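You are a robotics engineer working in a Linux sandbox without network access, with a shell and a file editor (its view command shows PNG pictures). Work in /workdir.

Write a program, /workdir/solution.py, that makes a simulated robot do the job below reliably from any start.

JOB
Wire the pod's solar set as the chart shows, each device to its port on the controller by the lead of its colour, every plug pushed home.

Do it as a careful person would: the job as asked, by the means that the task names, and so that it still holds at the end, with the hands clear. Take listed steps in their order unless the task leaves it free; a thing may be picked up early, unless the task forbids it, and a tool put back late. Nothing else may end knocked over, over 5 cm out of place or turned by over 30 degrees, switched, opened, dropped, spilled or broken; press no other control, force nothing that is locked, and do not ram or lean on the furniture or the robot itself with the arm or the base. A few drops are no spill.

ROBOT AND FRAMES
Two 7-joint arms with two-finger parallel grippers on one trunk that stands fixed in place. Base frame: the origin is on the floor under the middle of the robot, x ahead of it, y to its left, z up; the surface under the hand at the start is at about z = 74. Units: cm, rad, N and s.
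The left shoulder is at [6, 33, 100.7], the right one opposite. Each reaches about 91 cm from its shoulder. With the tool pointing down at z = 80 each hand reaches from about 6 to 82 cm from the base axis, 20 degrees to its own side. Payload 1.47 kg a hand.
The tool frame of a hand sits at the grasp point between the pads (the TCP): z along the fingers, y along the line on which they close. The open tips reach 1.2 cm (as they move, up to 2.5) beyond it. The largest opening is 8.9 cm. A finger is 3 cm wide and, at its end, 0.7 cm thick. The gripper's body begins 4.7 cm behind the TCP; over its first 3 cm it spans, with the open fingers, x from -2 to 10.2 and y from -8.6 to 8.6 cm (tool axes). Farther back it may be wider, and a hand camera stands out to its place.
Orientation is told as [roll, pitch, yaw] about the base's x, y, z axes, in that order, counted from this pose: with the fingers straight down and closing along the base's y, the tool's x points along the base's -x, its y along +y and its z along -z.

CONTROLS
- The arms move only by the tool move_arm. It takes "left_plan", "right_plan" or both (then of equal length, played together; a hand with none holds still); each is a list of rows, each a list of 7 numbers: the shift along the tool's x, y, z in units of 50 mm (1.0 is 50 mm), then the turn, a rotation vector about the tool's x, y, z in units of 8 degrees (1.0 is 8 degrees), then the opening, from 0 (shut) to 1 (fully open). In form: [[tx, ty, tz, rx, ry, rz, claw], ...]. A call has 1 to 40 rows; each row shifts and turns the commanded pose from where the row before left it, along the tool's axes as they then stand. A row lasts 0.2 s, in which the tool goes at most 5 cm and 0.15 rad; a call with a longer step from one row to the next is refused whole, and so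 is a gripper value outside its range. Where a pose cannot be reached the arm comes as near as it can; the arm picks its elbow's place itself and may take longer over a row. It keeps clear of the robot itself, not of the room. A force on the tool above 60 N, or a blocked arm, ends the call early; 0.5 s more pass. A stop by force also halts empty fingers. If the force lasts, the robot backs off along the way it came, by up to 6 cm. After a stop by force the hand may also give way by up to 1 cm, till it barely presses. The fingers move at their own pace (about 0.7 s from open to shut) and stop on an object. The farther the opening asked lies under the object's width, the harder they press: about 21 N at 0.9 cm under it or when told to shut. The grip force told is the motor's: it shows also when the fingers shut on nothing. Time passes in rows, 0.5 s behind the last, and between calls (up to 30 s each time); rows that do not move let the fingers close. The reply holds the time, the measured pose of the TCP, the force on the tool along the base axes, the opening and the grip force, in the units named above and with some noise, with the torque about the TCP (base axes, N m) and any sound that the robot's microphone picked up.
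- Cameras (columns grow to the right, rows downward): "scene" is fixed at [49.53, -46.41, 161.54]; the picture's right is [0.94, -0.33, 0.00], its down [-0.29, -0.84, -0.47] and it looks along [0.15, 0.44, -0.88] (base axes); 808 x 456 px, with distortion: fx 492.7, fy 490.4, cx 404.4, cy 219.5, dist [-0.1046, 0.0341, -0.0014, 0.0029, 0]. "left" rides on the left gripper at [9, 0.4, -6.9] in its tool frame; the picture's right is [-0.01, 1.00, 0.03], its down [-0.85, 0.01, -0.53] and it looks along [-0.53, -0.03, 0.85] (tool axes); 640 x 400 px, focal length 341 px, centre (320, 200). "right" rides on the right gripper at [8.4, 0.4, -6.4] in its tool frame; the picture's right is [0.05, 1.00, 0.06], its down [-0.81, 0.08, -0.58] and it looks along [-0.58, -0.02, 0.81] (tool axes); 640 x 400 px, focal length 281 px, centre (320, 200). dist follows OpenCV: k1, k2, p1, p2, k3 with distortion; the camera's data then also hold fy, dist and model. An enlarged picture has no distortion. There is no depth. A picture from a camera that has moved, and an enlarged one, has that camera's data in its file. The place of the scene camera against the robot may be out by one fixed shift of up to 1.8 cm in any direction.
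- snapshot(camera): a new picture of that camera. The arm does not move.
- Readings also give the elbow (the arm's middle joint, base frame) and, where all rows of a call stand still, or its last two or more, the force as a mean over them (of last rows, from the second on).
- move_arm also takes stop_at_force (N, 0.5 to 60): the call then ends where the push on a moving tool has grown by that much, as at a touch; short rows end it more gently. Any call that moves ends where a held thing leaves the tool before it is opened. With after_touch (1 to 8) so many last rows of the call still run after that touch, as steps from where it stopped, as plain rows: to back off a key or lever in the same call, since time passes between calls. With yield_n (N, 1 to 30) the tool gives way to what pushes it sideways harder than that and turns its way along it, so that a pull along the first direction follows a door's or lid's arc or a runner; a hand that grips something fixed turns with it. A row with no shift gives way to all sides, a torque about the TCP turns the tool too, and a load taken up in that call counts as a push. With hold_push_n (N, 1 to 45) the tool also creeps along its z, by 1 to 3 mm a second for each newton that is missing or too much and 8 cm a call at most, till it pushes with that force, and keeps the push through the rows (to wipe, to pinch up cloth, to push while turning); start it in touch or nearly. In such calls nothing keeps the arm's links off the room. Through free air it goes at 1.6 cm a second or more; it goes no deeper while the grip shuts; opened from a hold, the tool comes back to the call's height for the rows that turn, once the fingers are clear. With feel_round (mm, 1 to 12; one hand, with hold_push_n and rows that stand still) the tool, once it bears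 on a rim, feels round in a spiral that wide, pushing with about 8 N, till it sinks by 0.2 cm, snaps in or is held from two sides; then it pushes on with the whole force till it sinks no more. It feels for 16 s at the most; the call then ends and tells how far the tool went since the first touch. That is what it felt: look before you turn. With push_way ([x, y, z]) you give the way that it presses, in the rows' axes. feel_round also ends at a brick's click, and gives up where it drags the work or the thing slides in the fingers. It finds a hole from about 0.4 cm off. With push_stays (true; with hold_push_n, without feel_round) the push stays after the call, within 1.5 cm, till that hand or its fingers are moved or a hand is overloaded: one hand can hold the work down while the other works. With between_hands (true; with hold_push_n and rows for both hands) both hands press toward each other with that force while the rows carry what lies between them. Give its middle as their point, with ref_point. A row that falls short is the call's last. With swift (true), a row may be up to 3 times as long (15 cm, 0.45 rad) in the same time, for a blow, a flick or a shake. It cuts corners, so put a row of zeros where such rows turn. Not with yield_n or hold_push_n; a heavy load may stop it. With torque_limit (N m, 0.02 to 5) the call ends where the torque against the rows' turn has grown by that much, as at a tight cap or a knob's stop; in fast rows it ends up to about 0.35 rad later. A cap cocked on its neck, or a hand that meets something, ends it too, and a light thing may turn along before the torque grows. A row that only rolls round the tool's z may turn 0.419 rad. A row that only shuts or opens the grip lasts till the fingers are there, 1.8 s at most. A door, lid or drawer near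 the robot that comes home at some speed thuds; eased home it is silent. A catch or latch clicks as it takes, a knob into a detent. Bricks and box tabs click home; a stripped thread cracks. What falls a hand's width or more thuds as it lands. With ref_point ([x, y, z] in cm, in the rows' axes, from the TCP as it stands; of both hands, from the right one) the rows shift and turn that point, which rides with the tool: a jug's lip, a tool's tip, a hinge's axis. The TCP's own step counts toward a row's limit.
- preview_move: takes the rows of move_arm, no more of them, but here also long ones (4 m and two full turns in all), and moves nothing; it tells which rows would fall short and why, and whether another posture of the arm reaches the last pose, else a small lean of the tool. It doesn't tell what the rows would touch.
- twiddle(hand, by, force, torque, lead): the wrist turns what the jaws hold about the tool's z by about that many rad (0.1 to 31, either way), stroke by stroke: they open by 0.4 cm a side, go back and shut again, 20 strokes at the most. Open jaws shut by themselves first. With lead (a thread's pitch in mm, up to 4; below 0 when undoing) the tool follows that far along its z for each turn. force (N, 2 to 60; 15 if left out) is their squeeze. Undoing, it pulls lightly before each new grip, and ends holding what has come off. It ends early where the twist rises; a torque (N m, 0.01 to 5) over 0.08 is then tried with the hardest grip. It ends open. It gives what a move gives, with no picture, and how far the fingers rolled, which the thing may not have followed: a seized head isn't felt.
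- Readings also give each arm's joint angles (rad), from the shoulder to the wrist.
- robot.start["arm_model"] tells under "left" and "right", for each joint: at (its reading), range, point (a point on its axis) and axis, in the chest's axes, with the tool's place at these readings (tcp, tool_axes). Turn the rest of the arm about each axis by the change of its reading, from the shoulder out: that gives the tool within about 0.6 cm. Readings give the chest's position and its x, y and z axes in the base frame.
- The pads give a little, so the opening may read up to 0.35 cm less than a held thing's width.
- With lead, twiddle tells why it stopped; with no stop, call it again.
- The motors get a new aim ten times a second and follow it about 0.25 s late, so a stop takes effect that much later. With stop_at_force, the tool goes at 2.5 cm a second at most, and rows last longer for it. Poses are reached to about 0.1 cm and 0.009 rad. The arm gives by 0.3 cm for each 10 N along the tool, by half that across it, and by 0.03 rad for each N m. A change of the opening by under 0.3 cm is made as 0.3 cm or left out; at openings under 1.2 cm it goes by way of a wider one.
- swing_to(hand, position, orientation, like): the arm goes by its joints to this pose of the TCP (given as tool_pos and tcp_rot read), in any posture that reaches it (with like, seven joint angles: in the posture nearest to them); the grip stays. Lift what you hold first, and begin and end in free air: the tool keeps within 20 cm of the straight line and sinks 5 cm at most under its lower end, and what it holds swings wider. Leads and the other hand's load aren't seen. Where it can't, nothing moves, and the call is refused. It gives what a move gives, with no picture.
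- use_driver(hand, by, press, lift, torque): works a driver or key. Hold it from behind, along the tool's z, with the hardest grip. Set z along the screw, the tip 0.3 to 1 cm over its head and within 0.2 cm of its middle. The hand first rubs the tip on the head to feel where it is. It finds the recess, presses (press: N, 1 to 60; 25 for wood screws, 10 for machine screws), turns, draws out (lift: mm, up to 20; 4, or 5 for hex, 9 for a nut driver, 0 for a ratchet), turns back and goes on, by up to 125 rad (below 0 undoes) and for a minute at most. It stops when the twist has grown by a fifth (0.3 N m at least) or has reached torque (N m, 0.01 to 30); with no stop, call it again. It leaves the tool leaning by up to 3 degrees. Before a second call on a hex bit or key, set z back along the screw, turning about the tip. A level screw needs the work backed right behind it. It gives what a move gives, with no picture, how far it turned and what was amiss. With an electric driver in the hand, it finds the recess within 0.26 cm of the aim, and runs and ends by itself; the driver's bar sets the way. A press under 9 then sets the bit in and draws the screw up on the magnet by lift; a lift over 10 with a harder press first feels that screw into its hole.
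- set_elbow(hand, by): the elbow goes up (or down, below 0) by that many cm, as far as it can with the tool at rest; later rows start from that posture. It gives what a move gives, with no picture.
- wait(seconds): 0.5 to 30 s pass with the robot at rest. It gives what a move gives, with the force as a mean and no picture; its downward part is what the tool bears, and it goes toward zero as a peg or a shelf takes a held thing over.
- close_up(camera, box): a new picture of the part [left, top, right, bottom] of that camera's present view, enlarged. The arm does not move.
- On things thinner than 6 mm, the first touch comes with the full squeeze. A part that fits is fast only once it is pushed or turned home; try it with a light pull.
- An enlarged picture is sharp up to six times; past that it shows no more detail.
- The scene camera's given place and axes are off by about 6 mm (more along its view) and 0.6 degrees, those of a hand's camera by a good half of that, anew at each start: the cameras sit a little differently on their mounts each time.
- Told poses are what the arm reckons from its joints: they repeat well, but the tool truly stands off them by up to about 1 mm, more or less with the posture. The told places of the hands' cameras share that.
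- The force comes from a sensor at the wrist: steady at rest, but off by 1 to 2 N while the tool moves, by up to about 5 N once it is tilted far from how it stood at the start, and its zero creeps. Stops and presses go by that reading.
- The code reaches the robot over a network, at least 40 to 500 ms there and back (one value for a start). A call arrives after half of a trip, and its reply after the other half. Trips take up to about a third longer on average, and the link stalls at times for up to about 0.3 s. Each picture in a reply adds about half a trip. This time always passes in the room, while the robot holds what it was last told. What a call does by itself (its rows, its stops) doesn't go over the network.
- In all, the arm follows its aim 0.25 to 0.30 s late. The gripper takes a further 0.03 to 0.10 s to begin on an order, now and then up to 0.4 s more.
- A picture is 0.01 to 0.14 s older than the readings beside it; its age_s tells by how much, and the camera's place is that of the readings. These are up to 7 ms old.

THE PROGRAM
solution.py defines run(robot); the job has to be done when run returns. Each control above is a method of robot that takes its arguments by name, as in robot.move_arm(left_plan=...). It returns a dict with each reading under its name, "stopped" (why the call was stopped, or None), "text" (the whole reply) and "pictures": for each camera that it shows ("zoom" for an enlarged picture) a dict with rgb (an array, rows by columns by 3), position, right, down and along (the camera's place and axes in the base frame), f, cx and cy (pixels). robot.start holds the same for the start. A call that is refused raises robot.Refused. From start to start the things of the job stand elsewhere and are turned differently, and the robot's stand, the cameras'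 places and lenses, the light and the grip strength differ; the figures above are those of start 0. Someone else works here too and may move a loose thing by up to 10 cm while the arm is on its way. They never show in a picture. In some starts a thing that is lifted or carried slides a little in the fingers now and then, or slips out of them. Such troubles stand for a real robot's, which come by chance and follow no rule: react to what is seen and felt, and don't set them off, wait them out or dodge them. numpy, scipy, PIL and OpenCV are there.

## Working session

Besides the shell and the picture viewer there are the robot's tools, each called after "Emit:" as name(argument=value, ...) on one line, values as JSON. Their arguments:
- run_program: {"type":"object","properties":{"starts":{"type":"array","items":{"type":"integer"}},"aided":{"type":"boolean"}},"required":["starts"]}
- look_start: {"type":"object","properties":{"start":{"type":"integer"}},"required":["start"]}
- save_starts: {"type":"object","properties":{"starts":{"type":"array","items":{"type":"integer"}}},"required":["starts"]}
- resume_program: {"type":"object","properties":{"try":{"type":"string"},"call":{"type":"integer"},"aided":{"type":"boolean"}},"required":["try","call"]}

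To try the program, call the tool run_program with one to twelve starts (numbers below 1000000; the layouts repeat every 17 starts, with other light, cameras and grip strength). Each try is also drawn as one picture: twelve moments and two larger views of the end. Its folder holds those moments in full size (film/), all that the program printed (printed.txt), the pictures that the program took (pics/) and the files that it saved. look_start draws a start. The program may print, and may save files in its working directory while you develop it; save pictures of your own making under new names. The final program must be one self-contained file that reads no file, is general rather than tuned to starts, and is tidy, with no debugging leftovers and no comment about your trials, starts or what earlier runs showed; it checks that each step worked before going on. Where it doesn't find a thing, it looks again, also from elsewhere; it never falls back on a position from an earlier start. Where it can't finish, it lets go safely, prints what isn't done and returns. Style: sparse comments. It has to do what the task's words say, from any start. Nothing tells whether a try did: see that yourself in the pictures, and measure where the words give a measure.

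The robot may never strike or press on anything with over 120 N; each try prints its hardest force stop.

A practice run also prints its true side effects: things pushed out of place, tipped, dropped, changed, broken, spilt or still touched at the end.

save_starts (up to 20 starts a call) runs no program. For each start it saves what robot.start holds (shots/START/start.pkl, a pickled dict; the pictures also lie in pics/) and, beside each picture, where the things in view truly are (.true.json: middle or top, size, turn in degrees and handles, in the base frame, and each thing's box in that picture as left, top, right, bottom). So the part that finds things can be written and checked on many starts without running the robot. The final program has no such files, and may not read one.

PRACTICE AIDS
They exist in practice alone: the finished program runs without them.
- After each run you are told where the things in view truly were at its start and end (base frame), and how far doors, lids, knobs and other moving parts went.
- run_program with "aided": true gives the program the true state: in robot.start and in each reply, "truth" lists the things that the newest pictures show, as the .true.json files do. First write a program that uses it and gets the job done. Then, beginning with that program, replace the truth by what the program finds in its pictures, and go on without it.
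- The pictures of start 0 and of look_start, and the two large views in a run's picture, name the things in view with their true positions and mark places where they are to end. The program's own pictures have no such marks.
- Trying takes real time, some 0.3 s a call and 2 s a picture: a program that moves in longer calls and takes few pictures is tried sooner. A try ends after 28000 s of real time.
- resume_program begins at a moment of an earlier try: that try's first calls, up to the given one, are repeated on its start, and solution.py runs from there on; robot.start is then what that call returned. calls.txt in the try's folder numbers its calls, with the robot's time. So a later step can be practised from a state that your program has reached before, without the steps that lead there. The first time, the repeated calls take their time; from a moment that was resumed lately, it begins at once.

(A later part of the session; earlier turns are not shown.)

```bash
cd /workdir && for f in src/[a-w]_*.py; do grep -v '#DBG' $f | awk -v f=$f 'length>120{print f": "$0}'; done; cat build.py; cat lint.py; cat edit.py
```

```text
src/c_hand.py:             if np.abs(miss).max() < 1e-3 and 0.55 < q[3] < 3.0 and -2.75 < q[4] < 1.3 and q[5] > 0.3 and abs(q[6]) < 2.9:
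src/c_hand.py:         way = [(self.pos + (pos - self.pos) * t, self.chain(self.joints + (goal - self.joints) * t)[3]) for t in (1 / 3, 2 / 3)]
src/d_survey.py:         pixels = [(View(pic, fixes[hand]).project(points[which]) - at).ravel() / 0.3 for hand, pic, which, at in sightings]
src/d_survey.py:         return np.concatenate([*pixels, x[:12] / np.tile([0.35] * 3 + [0.007] * 3, 2), level, (points - sockets).ravel() / 5])
src/d_survey.py:     x = least_squares(misfit, np.r_[hands[0].fix, hands[1].fix, sockets.ravel()], loss="soft_l1", x_scale="jac", max_nfev=30).x
src/e_plug.py:     normal *= view.f / np.abs(to_eye @ view.axes[2])[..., None, None] / (np.linalg.norm(normal, axis=-1, keepdims=True) + 1e-9)
src/e_plug.py:             centre, steps, turns = plug.centre, np.linspace(-0.2, 0.2, 5), bearing(plug.way) + np.linspace(-0.24, 0.24, 7)
src/e_plug.py:         return lines[best + 8, spots], normals / np.sum(normals ** 2, 1, keepdims=True), np.clip(strength[best, spots] / 0.04, 0, 1)
src/e_plug.py:     return Plug.size * (max(RADIUS * np.sqrt(1 - dip ** 2) + HALF * abs(dip), 0.25 + (HALF + PIN - 0.25) * dip) - RADIUS)
src/e_plug.py:     rough = sighting.search(guess.centre + slides, [spin(across * a) @ guess.way for a in np.linspace(-0.3, 0.3, 13)], 0.15)
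src/e_plug.py:     places = [(HALF * Plug.size + a) * UP + b * sideways for a in np.linspace(-0.3, 1, 14) for b in np.linspace(-0.3, 0.3, 5)]
src/f_chart.py:     words = lettering(cv2.warpPerspective(rgb, cv2.findHomography(lines[1].reshape(-1, 2), straightened)[0], (106, 200)))
src/g_moves.py:         for direction, roll, back in product([way, along][:1 + int(cramped and way @ along > 0.9)], (0, 0.15, 0.3), (1, -1)):
src/g_moves.py:         hand.move((hand.aim[0] + 2 * hand.holding * UP, hand.aim[1]), (np.r_[away[:2], board.table + 13.5], hand.aim[1]))
src/w_job.py:         spans = {colour: np.ptp(self.board.left_of(self.board.sockets[list(ends)])) for colour, ends in self.wiring.items()}
src/w_job.py:             for colour in sorted(spans, key=lambda colour: spans[colour] if spans[colour] > 20 else 100 - spans[colour]):
src/w_job.py:             if len(sure) < wanted and hint.score > 0.3 and all(np.linalg.norm(p.centre - hint.centre) > 2.5 for p in sure):
src/w_job.py:             across = -hand.side * (np.array([(plug.centre if plug else socket)[1], socket[1]]) - self.board.centre[1] / 2)
src/w_job.py:         unlike_table = np.array([np.abs(np.log((image + 20.0) / (cv2.medianBlur(image, 21) + 20.0))) for image in images])
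src/w_job.py:         excesses = [8 - front, front - 24, np.abs(board.left_of(points + 10 * way)) - 42, 2.5 - moved, beyond_reach(hand, points)]
src/w_job.py:         """The pose with the pin at the mouth of socket k. A cable there is swept off, on its side (1) or across (-1)."""
import sys,re,glob
final='final' in sys.argv
parts=[a for a in sys.argv[1:] if a!='final']
fs=['src/a_view.py']+['src/dbg.py']*(not final)+sorted(glob.glob('src/[b-w]_*.py'))+parts
s='\n\n\n'.join(open(f).read().strip('\n') for f in fs)+'\n'
if final:
    s=''.join(l for l in s.splitlines(True) if not l.rstrip().endswith('#DBG'))
    assert 'DBG' not in s and 'pickle' not in s
else: open('head.py','w').write(s)
compile(s,'solution.py','exec'); open('solution.py','w').write(s)
import ast,builtins,symtable,sys,re
s=open('solution.py').read(); t=symtable.symtable(s,'s','exec'); G={x.get_name() for x in t.get_symbols() if x.is_assigned() or x.is_imported() or x.is_namespace()}
def walk(t):
    for x in t.get_symbols():
        if x.is_global() and x.is_referenced() and x.get_name() not in G and not hasattr(builtins,x.get_name()): print('undefined',x.get_name(),'in',t.get_name())
    for c in t.get_children(): walk(c)
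walk(t)
for n in G|set(re.findall(r'def (\w+)',s)):
    if len(re.findall(r'\b%s\b'%n,s))<2 and n!='run': print('unused',n)
for fn in ast.walk(ast.parse(s)):
    if isinstance(fn,ast.FunctionDef):
        used={n.id for n in ast.walk(fn) if isinstance(n,ast.Name) and isinstance(n.ctx,ast.Load)}
        for n in {a.arg for a in fn.args.args}|{n.id for n in ast.walk(fn) if isinstance(n,ast.Name) and isinstance(n.ctx,ast.Store)}:
            if n not in used and n not in('_','self'): print('unused local',n,'in',fn.name)
for m in set(re.findall(r'self\.(\w+)\(',s)):
    if 'def %s('%m not in s: print('no method',m)
print(len(s.splitlines()),'lines, longest',max(map(len,s.splitlines())))
import re
def sub(path, old, new, n=1):
    s=open(path).read(); assert s.count(old)>=1, (path, old); open(path,'w').write(s.replace(old,new,n))
def rdef(path,name,new):
    s=open(path).read()
    m=re.search(r'^def %s\(.*?(?=^\n\n|\Z)'%name,s,re.S|re.M); assert m,name
    open(path,'w').write(s[:m.start()]+new.lstrip('\n')+s[m.end():])
def rmeth(path,name,new):
    s=open(path).read()
    m=re.search(r'^    def %s\(.*?(?=^\n    (?:def |@)|^\n\n|\Z)'%name,s,re.S|re.M); assert m,name
    open(path,'w').write(s[:m.start()]+new.lstrip('\n')+s[m.end():])
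```

```bash
cd /workdir && sed -n 1,480p solution.py
```

```text
"""Wires the solar set as its chart shows. Units are cm, rad and N, in the base frame unless said otherwise."""
from itertools import islice, product

import cv2
import numpy as np
from scipy import ndimage
from scipy.optimize import least_squares, linear_sum_assignment
from scipy.spatial.transform import Rotation as Rot

UP = np.array([0.0, 0.0, 1.0])
SIDE = {"left": 1, "right": -1}


def unit(v):
    return v / np.linalg.norm(v)


def wrap(a):
    return (a + np.pi) % (2 * np.pi) - np.pi


def heading(a):
    return np.array([np.cos(a), np.sin(a), 0.0])


def bearing(v):
    return np.arctan2(v[1], v[0])


class View:
    """A picture with its camera; fix is the shift and turn that corrects the told mount."""

    def __init__(self, pic, fix=np.zeros(6)):
        self.pic = pic
        self.rgb = np.ascontiguousarray(pic["rgb"])
        axes = np.array([pic["right"], pic["down"], pic["along"]], float)
        self.eye = np.array(pic["position"], float) + fix[:3] @ axes
        self.axes = Rot.from_rotvec(fix[3:]).as_matrix() @ axes
        self.f = pic["f"]
        self.M = np.array([[self.f, 0, pic["cx"]], [0, pic.get("fy", self.f), pic["cy"]], [0, 0, 1]]) @ self.axes
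        self.size = np.array(self.rgb.shape[1::-1])

    def project(self, points):
        h = (np.asarray(points) - self.eye) @ self.M.T
        return h[..., :2] / np.maximum(h[..., 2:], 1e-3)

    def sees(self, points, margin=0):
        u = self.project(points)
        return np.all((u >= margin) & (u <= self.size - 1 - margin), -1)

    def ray(self, u):
        return unit(np.linalg.solve(self.M, [u[0], u[1], 1.0]))

    def on_level(self, u, z):
        d = self.ray(u)
        return self.eye + d * (z - self.eye[2]) / d[2]

    def flatten(self, grid, image=None):
        """The picture as it would lie on the grid's plane, and where it has content."""
        H = self.M @ np.column_stack([grid.ex, grid.ey, grid.origin - self.eye])
        image = self.rgb if image is None else image
        out = cv2.warpPerspective(image, H, grid.shape[::-1], flags=cv2.INTER_LINEAR | cv2.WARP_INVERSE_MAP,
                                  borderMode=cv2.BORDER_REPLICATE)
        return out, self.sees(grid.points())


class Grid:
    """A level raster as seen from above, with the heading `turn` upward; scale in cells per cm."""

    def __init__(self, centre, half_wide, half_deep, scale, turn=0.0):
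        self.scale = scale
        self.ex, self.ey = heading(turn - np.pi / 2) / scale, -heading(turn) / scale
        cols, rows = int(half_wide * scale), int(half_deep * scale)
        self.shape = (2 * rows + 1, 2 * cols + 1)
        self.origin = np.asarray(centre, float) - cols * self.ex - rows * self.ey

    def point(self, col, row):
        return self.origin + np.multiply.outer(col, self.ex) + np.multiply.outer(row, self.ey)

    def points(self):
        return self.point(*np.meshgrid(np.arange(self.shape[1]), np.arange(self.shape[0])))

    def cell(self, points):
        return (np.asarray(points) - self.origin) @ np.column_stack([self.ex, self.ey]) * self.scale ** 2


def grey(rgb):
    return cv2.cvtColor(rgb, cv2.COLOR_RGB2GRAY).astype(np.float32)


def peaks(score, least, apart):
    """Local maxima as (value, column, row), to a fraction of a cell, the highest first."""
    top = (score >= ndimage.maximum_filter(score, apart)) & (score > least)
    top[[0, -1]] = top[:, [0, -1]] = False
    found = []
    for r, c in zip(*np.nonzero(top)):
        shift = [0.5 * (b - a) / max(2 * m - a - b, 1e-9) for a, m, b in (score[r, c - 1:c + 2], score[r - 1:r + 2, c])]
        found.append((float(score[r, c]), c + shift[0], r + shift[1]))
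    return sorted(found, reverse=True)


def socket_scores(view, grid, rim):
    """How much each cell looks like a socket: a dark hole in white, on the controller within a ring."""
    image, seen = view.flatten(grid)
    n = int(rim * grid.scale)
    radius = np.hypot(*np.mgrid[-n:n + 1, -n:n + 1]) / grid.scale
    pattern = ((radius > 0.33) & (radius < 1.0)).astype(np.float32)
    pattern = cv2.GaussianBlur(pattern, (0, 0), 0.07 * grid.scale)
    image = np.pad(grey(image), n, "edge")
    score = cv2.matchTemplate(image, pattern, cv2.TM_CCOEFF_NORMED)
    return score * ndimage.minimum_filter(seen, 2 * n + 1)


def find_ports(view, z):
    """The controller's five ports from left to right, or None."""
    grid = Grid([68, view.eye[1] / 2, z], 34, 18, 8)
    found = peaks(socket_scores(view, grid, 1.25), 0.5, 15)[:25]
    points = np.array([grid.point(c, r) for _, c, r in found])
    best = (0, None)
    for first in points:
        for last in points:
            span = first - last
            if not 14 < np.linalg.norm(span) < 20 or span[1] < 2 * abs(span[0]):
                continue
            miss = np.linalg.norm(points[:, None] - np.linspace(first, last, 5), axis=2)
            total = sum(found[i][0] for i in miss.argmin(0))
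            if miss.min(0).max() < 0.25 and total > max(best[0], 3.3):
                best = (total, points[miss.argmin(0)])
    return best[1]


def find_hole(view, guess, reach, rim=0.7):
    """The middle of the socket's hole near guess, on guess's level, or None."""
    grid = Grid(guess, reach + 0.8, reach + 0.8, 20)
    for _, c, r in peaks(socket_scores(view, grid, rim), 0.88, 9):
        if np.linalg.norm(grid.point(c, r) - guess) < reach:
            return grid.point(c, r)
    return None


TOOL_DOWN = np.diag([-1.0, 1.0, -1.0])
WIDEST = 8.9


def attitude(turn, tilt):
    """Tool axes with the camera toward the heading `turn` and the fingers raised that way by `tilt`."""
    c, s, ct, st = np.cos(turn), np.sin(turn), np.cos(tilt), np.sin(tilt)
    return np.array([[ct * c, s, st * c], [ct * s, -c, st * s], [st, 0, -ct]])


def spin(vector):
    return cv2.Rodrigues(np.asarray(vector, float))[0]


def turn_vector(matrix):
    return Rot.from_matrix(matrix).as_rotvec()


class Setback(Exception):
    """A step that didn't work."""


class Hand:
    def __init__(self, robot, name):
        self.robot, self.name, self.side = robot, name, SIDE[name]
        self.model = {key: np.array(value, float) for key, value in robot.start["arm_model"][name].items()}
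        self.chest = np.array(robot.start["chest position"], float)
        self.shoulder = self.chest + self.model["point"][0]
        self.fix = np.zeros(6)
        self.snaps = 0
        self.read(robot.start)
        self.aim = (self.pos, self.R)
        self.opening = self.width
        self.mount = (robot.snapshot(camera=name)["pictures"][name], self.pos, self.R)

    def read(self, reply):
        self.pos = np.array(reply[self.name + "_tool_pos"], float)
        self.R = Rot.from_euler("xyz", reply[self.name + "_tcp_rot"]).as_matrix() @ TOOL_DOWN
        self.force = np.array(reply[self.name + "_contact_force"], float)
        self.width = reply[self.name + "_width"]
        self.joints = np.array(reply[self.name + "_joint angles"], float)
        sounds = " ".join(line for line in reply["text"].splitlines() if "heard" in line)
        self.snaps += sounds.count("snap") - sounds.count("pop")
        if reply["stopped"] or "out of reach" in reply["text"]:
            self.aim = (self.pos, self.R)
        return reply["stopped"]

    @property
    def angles(self):
        return np.arctan2(self.R[0, 1], -self.R[1, 1]), np.arctan2(self.R[2, 0], -self.R[2, 2])

    @property
    def holding(self):
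        return self.opening == 0 and self.width > 0.3

    def chain(self, q):
        """Points and axes of the joints, and the tool's place and axes, at the joint angles q."""
        m = self.model
        R, t = np.eye(3), self.chest
        points, axes = [], []
        for point, axis, angle in zip(m["point"], m["axis"], q - m["at"]):
            points.append(R @ point + t)
            axes.append(R @ axis)
            R = R @ spin(axis * angle)
            t = points[-1] - R @ point
        return np.array(points), np.array(axes), R @ m["tcp"] + t, R @ m["tool_axes"].T

    def posture(self, pos, R):
        """Joint angles for a pose with the elbow up and the wrist well bent, or None."""
        for twist in (0.0, -1.8):
            q = np.array([-self.side * bearing(pos - self.shoulder), 0.2, 0.2, 1.8, twist, 1.2, 0.0])
            _, axes, _, now = self.chain(q)
            q[6] = axes[6] @ turn_vector(R @ now.T)
            free = [0, 1, 3, 4, 5, 6]
            for _ in range(25):
                points, axes, tcp, now = self.chain(q)
                miss = np.r_[(pos - tcp) / 30, turn_vector(R @ now.T)]
                if np.abs(miss).max() < 1e-3:
                    break
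                J = np.c_[np.cross(axes, tcp - points) / 30, axes][free].T
                step = np.linalg.solve(J.T @ J + 1e-3 * np.eye(6), J.T @ miss)
                q[free] += step * min(1, 0.5 / np.abs(step).max())
            q = wrap(q)
            if np.abs(miss).max() < 1e-3 and 0.55 < q[3] < 3.0 and -2.75 < q[4] < 1.3 and q[5] > 0.3 and abs(q[6]) < 2.9:
                return q
        return None

    def swing(self, pos, R):
        like = self.posture(pos, R)
        if like is None:
            raise Setback(f"the {self.name} hand can't reach there")
        try:
            reply = self.robot.swing_to(hand=self.name, position=[float(v) for v in pos], like=like.tolist(),
                                        orientation=Rot.from_matrix(R @ TOOL_DOWN).as_euler("xyz").tolist())
        except self.robot.Refused as refusal:
            raise Setback(str(refusal))
        self.aim = (pos, R)
        if self.read(reply):
            raise Setback(f"the {self.name} arm was stopped")

    def travel(self, pos, R, halvings=2):
        """Swings there, in parts where one swing would stray from the straight line."""
        like = self.posture(pos, R)
        if like is not None and halvings:
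            middle = (self.pos + pos) / 2
            _, _, strayed, middle_R = self.chain((self.joints + like) / 2)
            if np.linalg.norm(strayed - middle) > 3 and self.posture(middle, middle_R) is not None:
                self.travel(middle, middle_R, halvings - 1)
                return self.travel(pos, R, halvings - 1)
        self.swing(pos, R)

    def rows(self, way, step, turn):
        (pos, R), rows = self.aim, []
        for goal, goal_R in way:
            shift, twist = goal - pos, turn_vector(R.T @ goal_R)
            n = int(np.ceil(max(np.linalg.norm(shift) / step, np.linalg.norm(twist) / turn, 1)))
            for _ in range(n):
                rows.append([*(R.T @ shift / n / 5), *(np.degrees(twist) / n / 8)])
                R = R @ spin(twist / n)
            pos = goal
        return rows

    def play(self, rows, **options):
        plan = [[float(v) for v in row] + [float(min(self.opening / WIDEST, 1))] for row in rows]
        for i in range(0, len(plan), 40):
            try:
                stopped = self.read(self.robot.move_arm(**{self.name + "_plan": plan[i:i + 40]}, **options))
            except self.robot.Refused as refusal:
                raise Setback(str(refusal))
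            if stopped:
                return stopped
        return None

    def move(self, *way, step=3.0, turn=0.12, settle=0, **options):
        """Goes straight from pose to pose; tells why it was stopped, if it was."""
        rows = self.rows(way, step, turn) + [[0] * 6] * settle
        self.aim = way[-1]
        return self.play(rows, **options)

    def go(self, *way, **options):
        """A move that has to get there."""
        stopped = self.move(*way, **options)
        if stopped or np.linalg.norm(self.pos - way[-1][0]) > 1.5:
            raise Setback(f"the {self.name} hand didn't get there: {stopped}")

    def glide(self, pos, R):
        """Goes there at an even pace, turning the way that the joints allow."""
        goal = self.posture(pos, R)
        if goal is None:
            raise Setback(f"the {self.name} hand can't reach there")
        way = [(self.pos + (pos - self.pos) * t, self.chain(self.joints + (goal - self.joints) * t)[3]) for t in (1 / 3, 2 / 3)]
        self.go(*way, (pos, R), step=2)

    def rest(self, rows=3, **options):
        return self.play([[0] * 6] * rows, **options)

    def grip(self, opening):
        self.opening = opening
        self.rest()

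    def look(self):
        view = View(self.robot.snapshot(camera=self.name)["pictures"][self.name], self.fix)
        return view

    def view_from(self, pos, R):
        """The camera's geometry with the tool at that pose."""
        pic, pos_then, R_then = self.mount
        change = R @ R_then.T
        moved = {key: change @ pic[key] for key in ("right", "down", "along")}
        return View({**pic, **moved, "position": pos + change @ (pic["position"] - pos_then)}, self.fix)

    def zoom(self, point, radius):
        """An enlarged picture of what lies within radius of point."""
        view = self.view_from(self.pos, self.R)
        share = np.clip(2 * radius * view.f / ((point - view.eye) @ view.axes[2]) / view.size[1], 1 / 6, 0.9)
        corner = np.clip(view.project(point) - share * view.size / 2, 0, (1 - share) * view.size)
        box = [int(v) for v in (*corner, *(corner + share * view.size))]
        view = View(self.robot.close_up(camera=self.name, box=box)["pictures"]["zoom"], self.fix)
        return view

    def facing(self, target, R, distance, above=0.12):
        """The tool's place from which the camera has target at that distance, clear of the fingers."""
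        view = self.view_from(np.zeros(3), R)
        return target - view.eye - distance * unit(view.axes[2] - above * view.axes[1])


NOMINAL_TABLE = 74
# Sockets 0 to 4 are the ports; the devices' follow, at about these distances to the left of port 3.
DEVICE_PLACES = (36, 20.5, -17.5, -27.2, -37)
# The set's parts come a little larger or smaller together; these measures hold at size 1.
PORT_SPACING, SOCKET_HEIGHT = 4.08, 3.8
# Each hand's looks at the board: how far out on its side, the tool's heading and tilt, and the camera's distance.
VIEWPOINTS = ((5, 0.15, 0.6, 34), (0, 0.2, 1.2, 24), (26, 0.65, 1.2, 24), (28, 0.5, 0.7, 28),
              (16, 1.2, 0.25, 27), (14, 0, 0.35, 27), (16, -1.2, 0.25, 27))


def adjust(hands, sightings, sockets):
    """Fits the sockets' places and the errors of both camera mounts to all sightings."""
    def misfit(x):
        fixes, points = dict(zip(hands, x[:12].reshape(2, 6))), x[12:].reshape(-1, 3)
        pixels = [(View(pic, fixes[hand]).project(points[which]) - at).ravel() / 0.3 for hand, pic, which, at in sightings]
        level = (points[:, 2] - points[:5, 2].mean()) / 0.04
        return np.concatenate([*pixels, x[:12] / np.tile([0.35] * 3 + [0.007] * 3, 2), level, (points - sockets).ravel() / 5])

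    x = least_squares(misfit, np.r_[hands[0].fix, hands[1].fix, sockets.ravel()], loss="soft_l1", x_scale="jac", max_nfev=30).x
    hands[0].fix, hands[1].fix = x[:6], x[6:12]
    return x[12:].reshape(-1, 3)


class Board:
    def __init__(self, sockets):
        self.sockets = sockets
        self.centre = sockets[2]
        self.turn = bearing(sockets[0] - sockets[4]) - np.pi / 2
        self.ahead, self.left = heading(self.turn), heading(self.turn + np.pi / 2)
        self.size = np.linalg.norm(sockets[0] - sockets[4]) / 4 / PORT_SPACING
        self.table = sockets[:, 2].mean() - SOCKET_HEIGHT * self.size

    def point(self, front, left, height):
        return np.r_[(self.centre - front * self.ahead + left * self.left)[:2], self.table + height]

    def front_of(self, points):
        return (self.centre - points) @ self.ahead

    def left_of(self, points):
        return (points - self.centre) @ self.left


def locate_sockets(hands, views, sockets):
    """The board with all its sockets, from the ports' rough places; None if one of them isn't seen."""
    for reach in (1.8, 3.0, 0.5):
        sightings = []
        for hand, pic in views:
            view = View(pic, hand.fix)
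            holes = {k: find_hole(view, guess, min(reach, 1.8) if k < 5 else reach)
                     for k, guess in enumerate(sockets) if view.sees(guess, 8)}
            which = [k for k in holes if holes[k] is not None]
            if which:
                sightings.append((hand, pic, which, view.project([holes[k] for k in which])))
        sockets = adjust(hands, sightings, sockets)
        if len(sockets) == 5:
            sockets = np.r_[sockets, sockets[2] + np.outer(DEVICE_PLACES, Board(sockets).left)]
    counts = np.bincount(np.concatenate([s[2] for s in sightings]), minlength=len(sockets))
    return Board(sockets) if counts.min() else None


def park(hand, board=None):
    """Takes the hand out of the other's way, to where its camera overlooks its half of the table."""
    x, y = (42, 0) if board is None else (np.clip(board.centre[0] - 29, 38, 44), board.centre[1] / 2)
    place = np.array([x, y + 27 * hand.side, 107.0])
    if np.linalg.norm(hand.pos - place) > 1 or abs(hand.angles[0]) > 0.1:
        hand.travel(place, attitude(0, 0.7), 0 if hand.pos[2] > 96 else 1)


def find_controller(hands):
    for (x, y, tilt), hand in product(((57, 3, 0.6), (52, 12, 0.55), (55, -4, 0.9), (62, 8, 0.4)), hands):
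        hand.swing(np.array([x, y * hand.side, 102.0]), attitude(0.15 * hand.side, tilt))
        ports = find_ports(hand.look(), NOMINAL_TABLE + SOCKET_HEIGHT)
        if ports is None or hand is not hands[0]:
            park(hand)
        if ports is not None:
            return Board(ports)
    raise Setback("the controller isn't in sight")


def survey(hands):
    """Finds the ten sockets from many sides, which also tells how the cameras truly sit."""
    rough, views = find_controller(hands), []
    for spread in (1, 1.25):
        for hand in hands:
            for out, turn, tilt, distance in VIEWPOINTS:
                R = attitude(turn * hand.side, tilt / spread)
                for front in (0, 3, 6, 9):
                    pos = hand.facing(rough.point(front, spread * out * hand.side, SOCKET_HEIGHT), R, distance)
                    if hand.posture(pos, R) is not None:
                        hand.swing(pos, R)
                        views.append((hand, hand.look().pic))
                        break
            park(hand)
        board = locate_sockets(hands, views, rough.sockets)
        if board:
            return board, [View(pic, hand.fix) for hand, pic in views]
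    raise Setback("a socket isn't in sight")


# Each lead's hue and how far off it may be, in degrees, and its least saturation.
COLOURS = {"red": (-2, 19, 0.54), "yellow": (53, 22, 0.4), "green": (130, 40, 0.22), "blue": (216, 24, 0.35),
           "purple": (274, 36, 0.26)}
# A plug: its body's radius and half length, the lengths of its pin and black boot, and the boot's largest radius.
RADIUS, HALF, PIN, BOOT, COLLAR = 0.65, 1.33, 0.87, 0.9, 0.365
# How far the middle of a plug that is home stands above the socket's hole.
SEAT = 1.21


def tint(rgb, colour):
    """How much each pixel has that lead's colour, from 0 to 1."""
    image = cv2.GaussianBlur(rgb.astype(np.float32) / 255, (0, 0), 0.7)
    hue, saturation, value = cv2.split(cv2.cvtColor(image, cv2.COLOR_RGB2HSV))
    middle, spread, least = COLOURS[colour]
    share = np.clip((spread - np.abs((hue - middle + 180) % 360 - 180)) / 6, 0, 1)
    share *= np.clip((saturation - least) / 0.1 + 0.5, 0, 1) * np.clip(saturation * value / 0.03 - 0.7, 0, 1)
    if colour == "yellow":
        # Wood can be as yellow, save in the shade round the lead.
        strength = np.clip(image[..., :2].min(2) - 0.6 * image[..., 2], 0, 1)
        around = cv2.resize(ndimage.median_filter(strength[::16, ::16], 13, mode="mirror"), strength.shape[::-1])
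        plain = cv2.resize(ndimage.median_filter(saturation[::16, ::16], 13, mode="mirror"), strength.shape[::-1])
        least = np.interp(plain, [0.45, 0.65], [1.05, 0.8])
        share *= np.clip((strength / (around + 0.01) - least) / 0.4, 0, 1)
    return share


def sample(image, at):
    flat = at.reshape(-1, at.shape[-2], 2).astype(np.float32)
    return cv2.remap(image, flat, None, cv2.INTER_LINEAR, borderMode=cv2.BORDER_REPLICATE).reshape(
        at.shape[:-1] + image.shape[2:])


class Plug:
    """A plug by the middle of its body and the way its pin points."""
    size = 1.0

    def __init__(self, colour, centre, way, score=0.0):
        self.colour, self.centre, self.way, self.score = colour, centre, unit(way), score

    def along(self, distance):
        return self.centre + self.way * distance * self.size

    def covers(self, points, margin):
        """Which points lie under the level plug, as seen from above."""
        along, across = (np.abs((points - self.centre) @ heading(bearing(self.way) + a)) for a in (0, np.pi / 2))
        body = (along < HALF * self.size + margin) & (across < RADIUS * self.size + margin)
        return body | (along < (HALF + PIN) * self.size + margin) & (across < COLLAR + margin)


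def outline_plan():
    """Spots on a plug's edges: place along it, radius, angle from the camera's side, outward along it."""
    body = [(a, RADIUS, s * 90, 0) for a in np.linspace(-1.1, 1.1, 8) for s in (-1, 1)]
    body += [(HALF - 0.015, RADIUS - 0.02, angle, 1) for angle in np.linspace(-60, 60, 9)]
    body += [(0.03 - HALF, RADIUS - 0.03, s * angle, -1) for angle in (50, 60, 70) for s in (-1, 1)]
    boot = [(-HALF - a * BOOT, COLLAR - 0.12 * a, s * 90, 0) for a in (0.2, 0.4, 0.6, 0.8) for s in (-1, 1)]
```

```bash
cd /workdir && sed -n 481,880p solution.py
```

```text
    boot += [(-HALF, COLLAR, angle, 1) for angle in np.linspace(-50, 50, 7)]
    return np.array(body + boot).T, np.arange(len(body + boot)) >= len(body)


OUTLINE, ON_BOOT = outline_plan()
ON_FLANK = ~ON_BOOT & (OUTLINE[3] == 0)


def outline(view, centre, way, grow):
    """The edges of plugs in the picture, moved outward by each of grow (cm)."""
    along, radius, angle, end = OUTLINE
    to_eye = view.eye - centre
    ahead = np.sum(to_eye * way, -1, keepdims=True)
    near = to_eye - ahead * way
    near /= np.linalg.norm(near, axis=-1, keepdims=True)
    facing = end * (ahead - along) > 0
    up = np.cos(np.radians(angle)) * np.where(facing, np.where(ON_BOOT, RADIUS / COLLAR, -1), 1)
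    out = up[..., None] * near[..., None, :] + np.sin(np.radians(angle))[:, None] * np.cross(way, near)[..., None, :]
    points = centre[..., None, :] + Plug.size * (along[:, None] * way[..., None, :] + radius[:, None] * out)
    out = np.where((facing & ON_BOOT)[..., None], 0, out) + end[:, None] * way[..., None, :]
    at = view.project(points)
    normal = view.project(points + 0.01 * out) - at
    normal *= view.f / np.abs(to_eye @ view.axes[2])[..., None, None] / (np.linalg.norm(normal, axis=-1, keepdims=True) + 1e-9)
    return at + np.multiply.outer(grow, normal)


class Sighting:
    """A picture made ready for finding plugs of one colour."""

    def __init__(self, view, colour, held=False):
        self.view, self.colour, self.held = view, colour, held
        self.tint = tint(view.rgb, colour)
        self.tones = np.log(cv2.GaussianBlur(view.rgb.astype(np.float32), (0, 0), 0.8) + 30)
        self.dark = -self.tones.max(2)

    def contrast(self, inner, outer):
        coloured = sample(self.tint, inner)
        darker = np.clip(1.3 * (sample(self.dark, inner) - sample(self.dark, outer)), -1, 1)
        body = np.maximum(coloured, darker) if self.held else coloured
        body = body - sample(self.tint, outer)
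        if self.held:
            body = np.where(OUTLINE[3] > 0, body + np.minimum(darker, 0), body)
        return np.where(ON_BOOT, np.minimum(darker, 1 - 1.3 * coloured), body)

    def search(self, centres, ways, slack=0.22):
        """The plug that fits best of all these places and directions."""
        centres, ways = np.repeat(centres, len(ways), 0), np.tile(ways, (len(centres), 1))
        contrast = self.contrast(*outline(self.view, centres, ways, [-slack, slack]))
        body, boot = contrast[:, ~ON_BOOT].mean(1), contrast[:, ON_BOOT].mean(1)
        beyond = sample(self.tint, self.view.project(centres[:, None] + ways[:, None] * np.c_[[-2.9, -2.6, 2.6, 2.9]]))
        scores = 0.35 * body + 0.15 * boot + 0.4 * np.minimum(body, boot) + beyond @ [0.05, 0.05, -0.05, -0.05]
        best = scores.argmax()
        return Plug(self.colour, centres[best], ways[best], scores[best])

    def lying_near(self, centre, reach):
        """The best plug that lies level within reach of centre."""
        steps = np.arange(-reach, reach + 0.01, 0.3)
        turns = np.arange(0, 2 * np.pi, np.pi / 10)
        for _ in range(2):
            plug = self.search(centre + [(x, y, 0) for x in steps for y in steps], [heading(a) for a in turns])
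            centre, steps, turns = plug.centre, np.linspace(-0.2, 0.2, 5), bearing(plug.way) + np.linspace(-0.24, 0.24, 7)
        return plug

    def lying(self, grid):
        """Plugs that lie level on the grid, the clearest first."""
        flat, seen = self.view.flatten(grid, self.tint)
        bulk = cv2.GaussianBlur(flat, (0, 0), 0.55 * grid.scale) - cv2.GaussianBlur(flat, (0, 0), 1.6 * grid.scale)
        spots = peaks(bulk * seen, 0.18, int(1.5 * grid.scale))[:8]
        return distinct([self.lying_near(grid.point(c, r), 0.6) for _, c, r in spots])

    def edges(self, centre, way, reach):
        """Where the picture shows the plug's edges: pixels, outward normals in cm per pixel, and weights."""
        offsets = np.arange(-reach - 0.08, reach + 0.085, 0.01)
        lines = outline(self.view, centre, way, offsets)
        tones = sample(self.tones, lines)
        tones -= 0.6 * tones.mean(-1, keepdims=True)
        step = np.linalg.norm(tones[10:-6] - tones[6:-10], axis=-1)
        strength = step * np.clip(self.contrast(lines[:-16], lines[16:]) + 0.3, 0, 0.7)
        best = (strength * (1 - 0.6 * (offsets[8:-8, None] / reach) ** 2)).argmax(0)
        spots = np.arange(len(best))
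        normals = (lines[1] - lines[0]) / 0.01
        return lines[best + 8, spots], normals / np.sum(normals ** 2, 1, keepdims=True), np.clip(strength[best, spots] / 0.04, 0, 1)

    def refine(self, plug, expected):
        """Fits the plug's outline to the picture; expected(centre, way) tells how unlikely a pose is.

        The result's score is the share of the outline that was found."""
        def gaps(x):
            return np.sum((outline(self.view, x[:3], unit(x[3:]), 0.0) - at) * normals, 1)

        def misfit(x):
            off = gaps(x) / 0.025
            return np.r_[weights * off / np.sqrt(1 + np.abs(off) + off ** 2 / 9), expected(x[:3], unit(x[3:])),
                         np.linalg.norm(x[3:]) - 1]

        # The fingers hide a held plug's flanks.
        x, shown = np.r_[plug.centre, plug.way], ~(ON_FLANK & self.held)
        for reach in (0.25, 0.16, 0.1):
            at, normals, weights = self.edges(x[:3], unit(x[3:]), reach)
            weights *= shown
            x = least_squares(misfit, x, max_nfev=10).x
        return Plug(self.colour, x[:3], x[3:], weights @ (np.abs(gaps(x)) < 0.05) / shown.sum())


def distinct(plugs):
    kept = []
    for plug in sorted(plugs, key=lambda p: -p.score):
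        if all(np.linalg.norm(plug.centre - other.centre) > 1.2 for other in kept):
            kept.append(plug)
    return kept


def rise(way):
    """How much higher than a level plug's middle is that of one which rests on its rim or pin."""
    dip = -way[2]
    return Plug.size * (max(RADIUS * np.sqrt(1 - dip ** 2) + HALF * abs(dip), 0.25 + (HALF + PIN - 0.25) * dip) - RADIUS)


def lying_plug(view, colour, near, reach):
    """The plug that rests on the table within reach of near, which is as high as a level plug's middle; or None."""
    sighting, fits = Sighting(view, colour), []
    for rough in sighting.lying(Grid(near, reach, reach, 4))[:2]:
        for turn, dip in ((0, 0), (np.pi, 0), (0, 0.25), (0, 0.55)):
            ways = [unit(heading(bearing(rough.way) + turn + a) - dip * UP) for a in np.linspace(-0.6, 0.6, 13)]
            centre = view.on_level(view.project(rough.centre), near[2] + rise(ways[0]))
            start = sighting.search(centre + [(x, y, 0) for x, y in product((-0.15, 0, 0.15), repeat=2)], ways)
            fit = sighting.refine(start, lambda centre, way: [(centre[2] - near[2] - rise(way)) / 0.1, way[2] / 0.1])
            fit.score = (fit.score + start.score) / 2 - 0.08 * abs(fit.way[2])
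            fits.append(fit)
    return max(fits, key=lambda plug: plug.score, default=None)


def held_plug(view, guess, across):
    """The plug between the fingers, which close along across."""
    sighting, ray = Sighting(view, guess.colour, held=True), unit(guess.centre - view.eye)
    slides = [a * np.cross(ray, across) + b * across for a in np.linspace(-0.9, 0.9, 25) for b in (-0.15, 0, 0.15)]
    rough = sighting.search(guess.centre + slides, [spin(across * a) @ guess.way for a in np.linspace(-0.3, 0.3, 13)], 0.15)
    return sighting.refine(rough, lambda centre, way: np.r_[(centre - guess.centre) @ ray / 0.02, way @ across / 0.005])


def standing_plug(view, colour, socket):
    """The plug that stands in a socket."""
    sighting = Sighting(view, colour)
    sideways = unit(np.cross(socket - view.eye, UP))
    places = [(HALF * Plug.size + a) * UP + b * sideways for a in np.linspace(-0.3, 1, 14) for b in np.linspace(-0.3, 0.3, 5)]
    rough = sighting.search(socket + places, [unit(a * sideways - UP) for a in (-0.1, 0, 0.1)], 0.15)

    def expected(centre, way):
        off = centre + way * (socket[2] - centre[2]) / way[2] - socket
        return np.r_[off @ np.cross(sideways, UP) / 0.01, off @ sideways / 0.15, way[:2] / 0.05]

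    return sighting.refine(rough, expected)


def coloured_strokes(rgb):
    """Thin, nearly level strokes in the leads' colours, each as its colour and its two ends."""
    strokes = []
    for colour in COLOURS:
        strength = tint(rgb, colour) * np.ptp(rgb, axis=2)
        thin = strength - 2 * ndimage.grey_opening(strength, (13, 1)) > 12
        labels, _ = ndimage.label(ndimage.binary_opening(thin, np.ones((1, 9))))
        for rows, cols in ndimage.value_indices(labels, ignore_value=0).values():
            if np.ptp(cols) > 30:
                ends = np.array([cols.min(), cols.max()])
                strokes.append((colour, np.c_[ends, np.polyval(np.polyfit(cols, rows, 1), ends)]))
    return strokes


def chart_lines(rgb):
    """The colours and ends of the chart's five lines from the top down, or None."""
    strokes, best = coloured_strokes(rgb), (0.12, None)
    ends = np.array([stroke[1] for stroke in strokes])
    for top, bottom in product(ends, repeat=2):
        length = top[1, 0] - top[0, 0]
        if 0.9 < (bottom - top)[:, 1].mean() / length < 2:
            miss = np.linalg.norm(ends[:, None] - np.linspace(top, bottom, 5), axis=3).mean(2) / length
            colours = [strokes[i][0] for i in miss.argmin(0)]
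            if len(set(colours)) == 5 and miss.min(0).mean() < best[0]:
                best = miss.min(0).mean(), (colours, ends[miss.argmin(0)])
    return best[1]


def lettering(rgb):
    image = cv2.GaussianBlur(grey(rgb), (0, 0), 1.2)
    return image - ndimage.uniform_filter1d(image, 13, 1)


def chart_wiring(rgb, board, views):
    """Each colour's device socket and port, from matching the chart's words to the devices' labels; or None."""
    lines = chart_lines(rgb)
    if lines is None:
        return None
    straightened = np.array([(x, 20 + 40 * port) for port in range(5) for x in (-100, 0)], float)
    words = lettering(cv2.warpPerspective(rgb, cv2.findHomography(lines[1].reshape(-1, 2), straightened)[0], (106, 200)))
    likeness = np.zeros((5, 5))
    for device, view, scale in product(range(5), views, np.linspace(10, 17, 15)):
        label, seen = view.flatten(Grid(board.sockets[5 + device] + 2.85 * board.ahead, 2.9, 0.8, scale, board.turn))
        if seen.all():
            match = np.pad(cv2.matchTemplate(words, lettering(label), cv2.TM_CCOEFF_NORMED).max(1), len(label) // 2)
            likeness[:, device] = np.maximum(likeness[:, device], match.reshape(5, 40)[:, 14:27].max(1))
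    ports, devices = linear_sum_assignment(likeness, maximize=True)
    if likeness[ports, devices].mean() < 0.82:
        return None
    return {colour: (5 + int(devices[port]), port) for port, colour in enumerate(lines[0])}


def read_chart(hands, board, views):
    for (front, out, height), hand in product(((16, 4, 24), (19, 12, 30), (12, -2, 20)), hands[::-1]):
        pose = board.point(front, out * hand.side, height), attitude(board.turn, 1.5)
        if hand.posture(*pose) is not None:
            hand.swing(*pose)
            wiring = chart_wiring(hand.look().rgb, board, views)
            park(hand, board)
            if wiring:
                return wiring
    raise Setback("the chart can't be read")


# A plug is taken from above with the fingers leaning toward its pin. With the pin turned down, the hand then
# reaches in from the front, just clear of the table.
LEAN = np.radians(10)
TIP = 2.46
CORNER = np.array([-1.5, 0, TIP])
PIN_IN_HAND = np.array([-2.65, 0, 2.5])
OPEN = 2.1
CABLE = 0.45
# With the hand this high, a lead hangs clear of the table, this far ahead of the hand.
HANGING, OVERHANG = 53, 8
# The least x of a hand that is so high.
NEAREST = 41
# With one end plugged in, the other lies at ease this far from the socket.
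TRAILING = 37
BOX_FRONT, PLATE_FRONT, PLATE_HEIGHT = 2.25, 3.2, 0.8


def level(v):
    return unit(v * [1, 1, 0])


def grasp_pose(board, plug):
    """The pose with the fingertips on the table and their corners just behind the front of the plug's body."""
    tilt = np.clip(-np.arcsin(plug.way[2]), -0.15, 0.6) - LEAN
    R = attitude(bearing(-plug.way), tilt)
    corner, square = plug.along(HALF - 0.25), np.cross(plug.way, R[:, 1])
    corner += square * (board.table + 3 * max(0, -np.sin(tilt)) - corner[2]) / square[2]
    return corner - R @ CORNER, R


def hover(pos, R):
    return pos - 11 * R[:, 2], R


def can_stoop(hand, pos, R):
    postures = (hand.posture(*pose) for pose in ((pos, R), hover(pos, R)))
    return all(q is not None and abs(q[6]) < 2.75 for q in postures)


def beyond_reach(hand, points):
    """How far points on the table lie outside the area where the hand takes plugs with ease."""
    return np.maximum(np.linalg.norm((points - hand.shoulder)[..., :2], axis=-1) - 59, -hand.side * points[..., 1] - 7)


def stage(pos, R):
    """Where the hand waits in front of a socket that it serves from that pose."""
    return pos - 10 * level(R[:, 2]) + 5 * UP, R


def stand_off(pos, R):
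    return pos - 6 * R[:, 2] - 0.8 * UP, R


def socket_pose(hand, board, k):
    """The pose that puts a held pin on the socket's mouth, turned outward till the wrist is at ease; or None."""
    for out in np.radians(np.arange(0, 46, 5)):
        R = attitude(board.turn + out * hand.side, np.pi / 2 - LEAN)
        pos = board.sockets[k] - R @ PIN_IN_HAND
        postures = hand.posture(pos - UP, R), hand.posture(*stage(pos, R))
        if all(q is not None and q[4] > -2.6 and q[6] < 2.88 for q in postures):
            return pos, R
    return None


def lookout(hand, board, out):
    """A pose from which the camera sees the sockets that lie about so far out on the hand's side."""
    pos = board.point(13, out * hand.side, 13.5)
    attitudes = [attitude((0.015 * out + more) * hand.side, 0.85) for more in (0, 0.2, 0.4)]
    return pos, next((R for R in attitudes if hand.posture(pos, R) is not None), attitudes[0])


class Clutter:
    """How high things lie round a plug."""

    def __init__(self, board, view, plug):
        self.board, self.grid = board, Grid(np.r_[plug.centre[:2], board.table + RADIUS * Plug.size], 6, 6, 8)
        self.heights, points = np.zeros(self.grid.shape, np.float32), self.grid.points()
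        for colour in COLOURS:
            sighting = Sighting(view, colour)
            flat, seen = view.flatten(self.grid, sighting.tint)
            lead = seen & (flat > (0.8 if colour == "yellow" else 0.4))
            if colour == plug.colour:
                lead &= ~plug.covers(points, 0.25)
            self.heights[lead & (self.heights == 0)] = CABLE
            for other in sighting.lying(self.grid):
                if other.score > 0.55 and np.linalg.norm(other.centre - plug.centre) > 0.9:
                    self.heights[other.covers(points, 0.05)] = 2 * RADIUS
        self.heights[board.front_of(points) < PLATE_FRONT] = PLATE_HEIGHT

    def under_fingers(self, pos, R, opening):
        """How far things would reach up into the fingertips at that pose, spot by spot."""
        spots = [(x, side * (opening / 2 + y), TIP) for x in np.linspace(-1.6, 1.6, 17)
                 for y in np.linspace(-0.15, 0.85, 6) for side in (-1, 1)]
        spots = pos + spots @ R.T
        heights = sample(self.heights, self.grid.cell(spots))
        return np.clip(heights + self.board.table - spots[:, 2], 0, None)


def stoop(hand, pos, R, opening, via):
    """Brings the open fingers to just above the pose."""
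    hand.opening = opening
    if np.linalg.norm(turn_vector(hand.R.T @ R)) > 1:
        hand.travel(*hover(pos, R))
    hand.go(*[(pos + offset, R) for offset in via], step=1.5)


def in_hand(hand, plug):
    return Plug(plug.colour, hand.R.T @ (plug.centre - hand.pos) * [1, 0, 1], hand.R.T @ plug.way * [1, 0, 1])


def upright(gripped, R):
    """The attitude, headed like R, that points the gripped plug down."""
    return attitude(bearing(R[:, 2]), np.clip(np.arctan2(-gripped.way[0], gripped.way[2]), 1.05, 1.45))


def grasp(hand, board, plug):
    """Takes the plug for plugging in, and tells how it lies in the hand's frame."""
    pos, R = grasp_pose(board, plug)
    stoop(hand, pos, R, OPEN, [6 * UP, 1.6 * UP])
    hand.move((pos - 0.5 * UP, R), step=0.1, stop_at_force=3)
    if hand.pos[2] > pos[2] + 0.3:
        raise Setback("something lies under the fingers")
    hand.grip(0)
    if abs(hand.width - 2 * RADIUS * Plug.size) > 0.15:
        raise Setback("the fingers didn't close on the plug alone")
    return in_hand(hand, plug)


def pinches(hand, board, plug, clutter):
    """Ways to pinch a plug from above, the freest first, each as a pose and an opening."""
    way, options = level(plug.way), []
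    along = np.sign(way @ board.left) * board.left
    cramped = board.front_of(plug.centre) < 5.5
    for shift in (0, -1, 1, -1.8, 1.8, -3, 3):
        opening, choices = 1.85 * Plug.size if abs(shift) < 2.5 else 1.3, []
        for direction, roll, back in product([way, along][:1 + int(cramped and way @ along > 0.9)], (0, 0.15, 0.3), (1, -1)):
            R = spin(-roll * (direction @ board.left) * direction) @ attitude(bearing(-back * direction), 0)
            tips = np.r_[plug.centre[:2], board.table + RADIUS * Plug.size] + shift * direction + 0.3 * R[:, 2]
            corners = tips + [(x, y * (opening / 2 + 0.7), 0) for x in (-1.5, 1.5) for y in (-1, 1)] @ R.T
            squeeze = max(0, BOX_FRONT * board.size - board.front_of(corners).min())
            pos = tips - squeeze * board.ahead - TIP * R[:, 2]
            blocked = np.sort(clutter.under_fingers(pos, R, opening))[-3]
            cost = 6 * blocked ** 2 + 2 * squeeze + 0.2 * abs(shift) + 0.5 * (back < 0) + 3 * (1 - direction @ way)
            choices.append((cost + abs(roll - 0.25 * cramped), pos, R, opening))
        choices.sort(key=lambda choice: choice[0])
        options += islice((choice for choice in choices if can_stoop(hand, *choice[1:3])), 1)
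    return [option[1:] for option in sorted(options, key=lambda option: option[0])]


def pinch(hand, board, pos, R, opening):
    away = -board.ahead * np.clip(0.4 * (5.8 - board.front_of(pos + TIP * R[:, 2])), 0, 0.8)
    stoop(hand, pos, R, opening, [away + 6 * UP, away + 1.7 * UP, 1.4 * UP])
    hand.move((pos, R), step=0.15, stop_at_force=7)
    hand.grip(0)
    if not hand.holding:
        raise Setback("the fingers closed on nothing")


def lay_down(hand, pos, R):
    hand.move((pos + 1.2 * UP, R), step=2)
    hand.move((pos, R), step=0.1, stop_at_force=3)
    hand.grip(OPEN + 0.3)
    hand.move((pos + 11 * UP, R))


def hoist(hand, board, spot, socket):
    """Lifts the whole lead clear of the others, and starts to lay it out from spot toward socket."""
    R, top = attitude(0, 0.8), board.table + HANGING
    above = np.array([np.clip(hand.pos[0], 46, 54), hand.side * np.clip(hand.side * hand.pos[1], -6, 30), top])
    over = np.array([max(spot[0] - OVERHANG, NEAREST), hand.side * np.clip(hand.side * spot[1], -7, 30), top])
    hand.glide(above, R)
    hand.go((over, R), step=2, settle=2)
    hand.go((over - 8 * UP, R), (over - 24 * UP + 10 * level(socket - spot), R), step=2)


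def cable_side(view, plug, socket, R):
    """Whether a cable shows on the socket, between the fingers that hold plug above it: 1 farther, -1 nearer, or 0."""
    middle = view.on_level(view.project(plug.centre), socket[2])
    middle = socket + R[:, 1] * ((middle - socket) @ R[:, 1]) + CABLE / 2 * UP
    for colour in COLOURS:
        aheads = np.linspace(-0.6, 0.2 if colour == plug.colour else 0.6, 9)
        spots = middle + [[a * level(R[:, 2]) + b * R[:, 1] for b in (-0.3, 0, 0.3)] for a in aheads]
```

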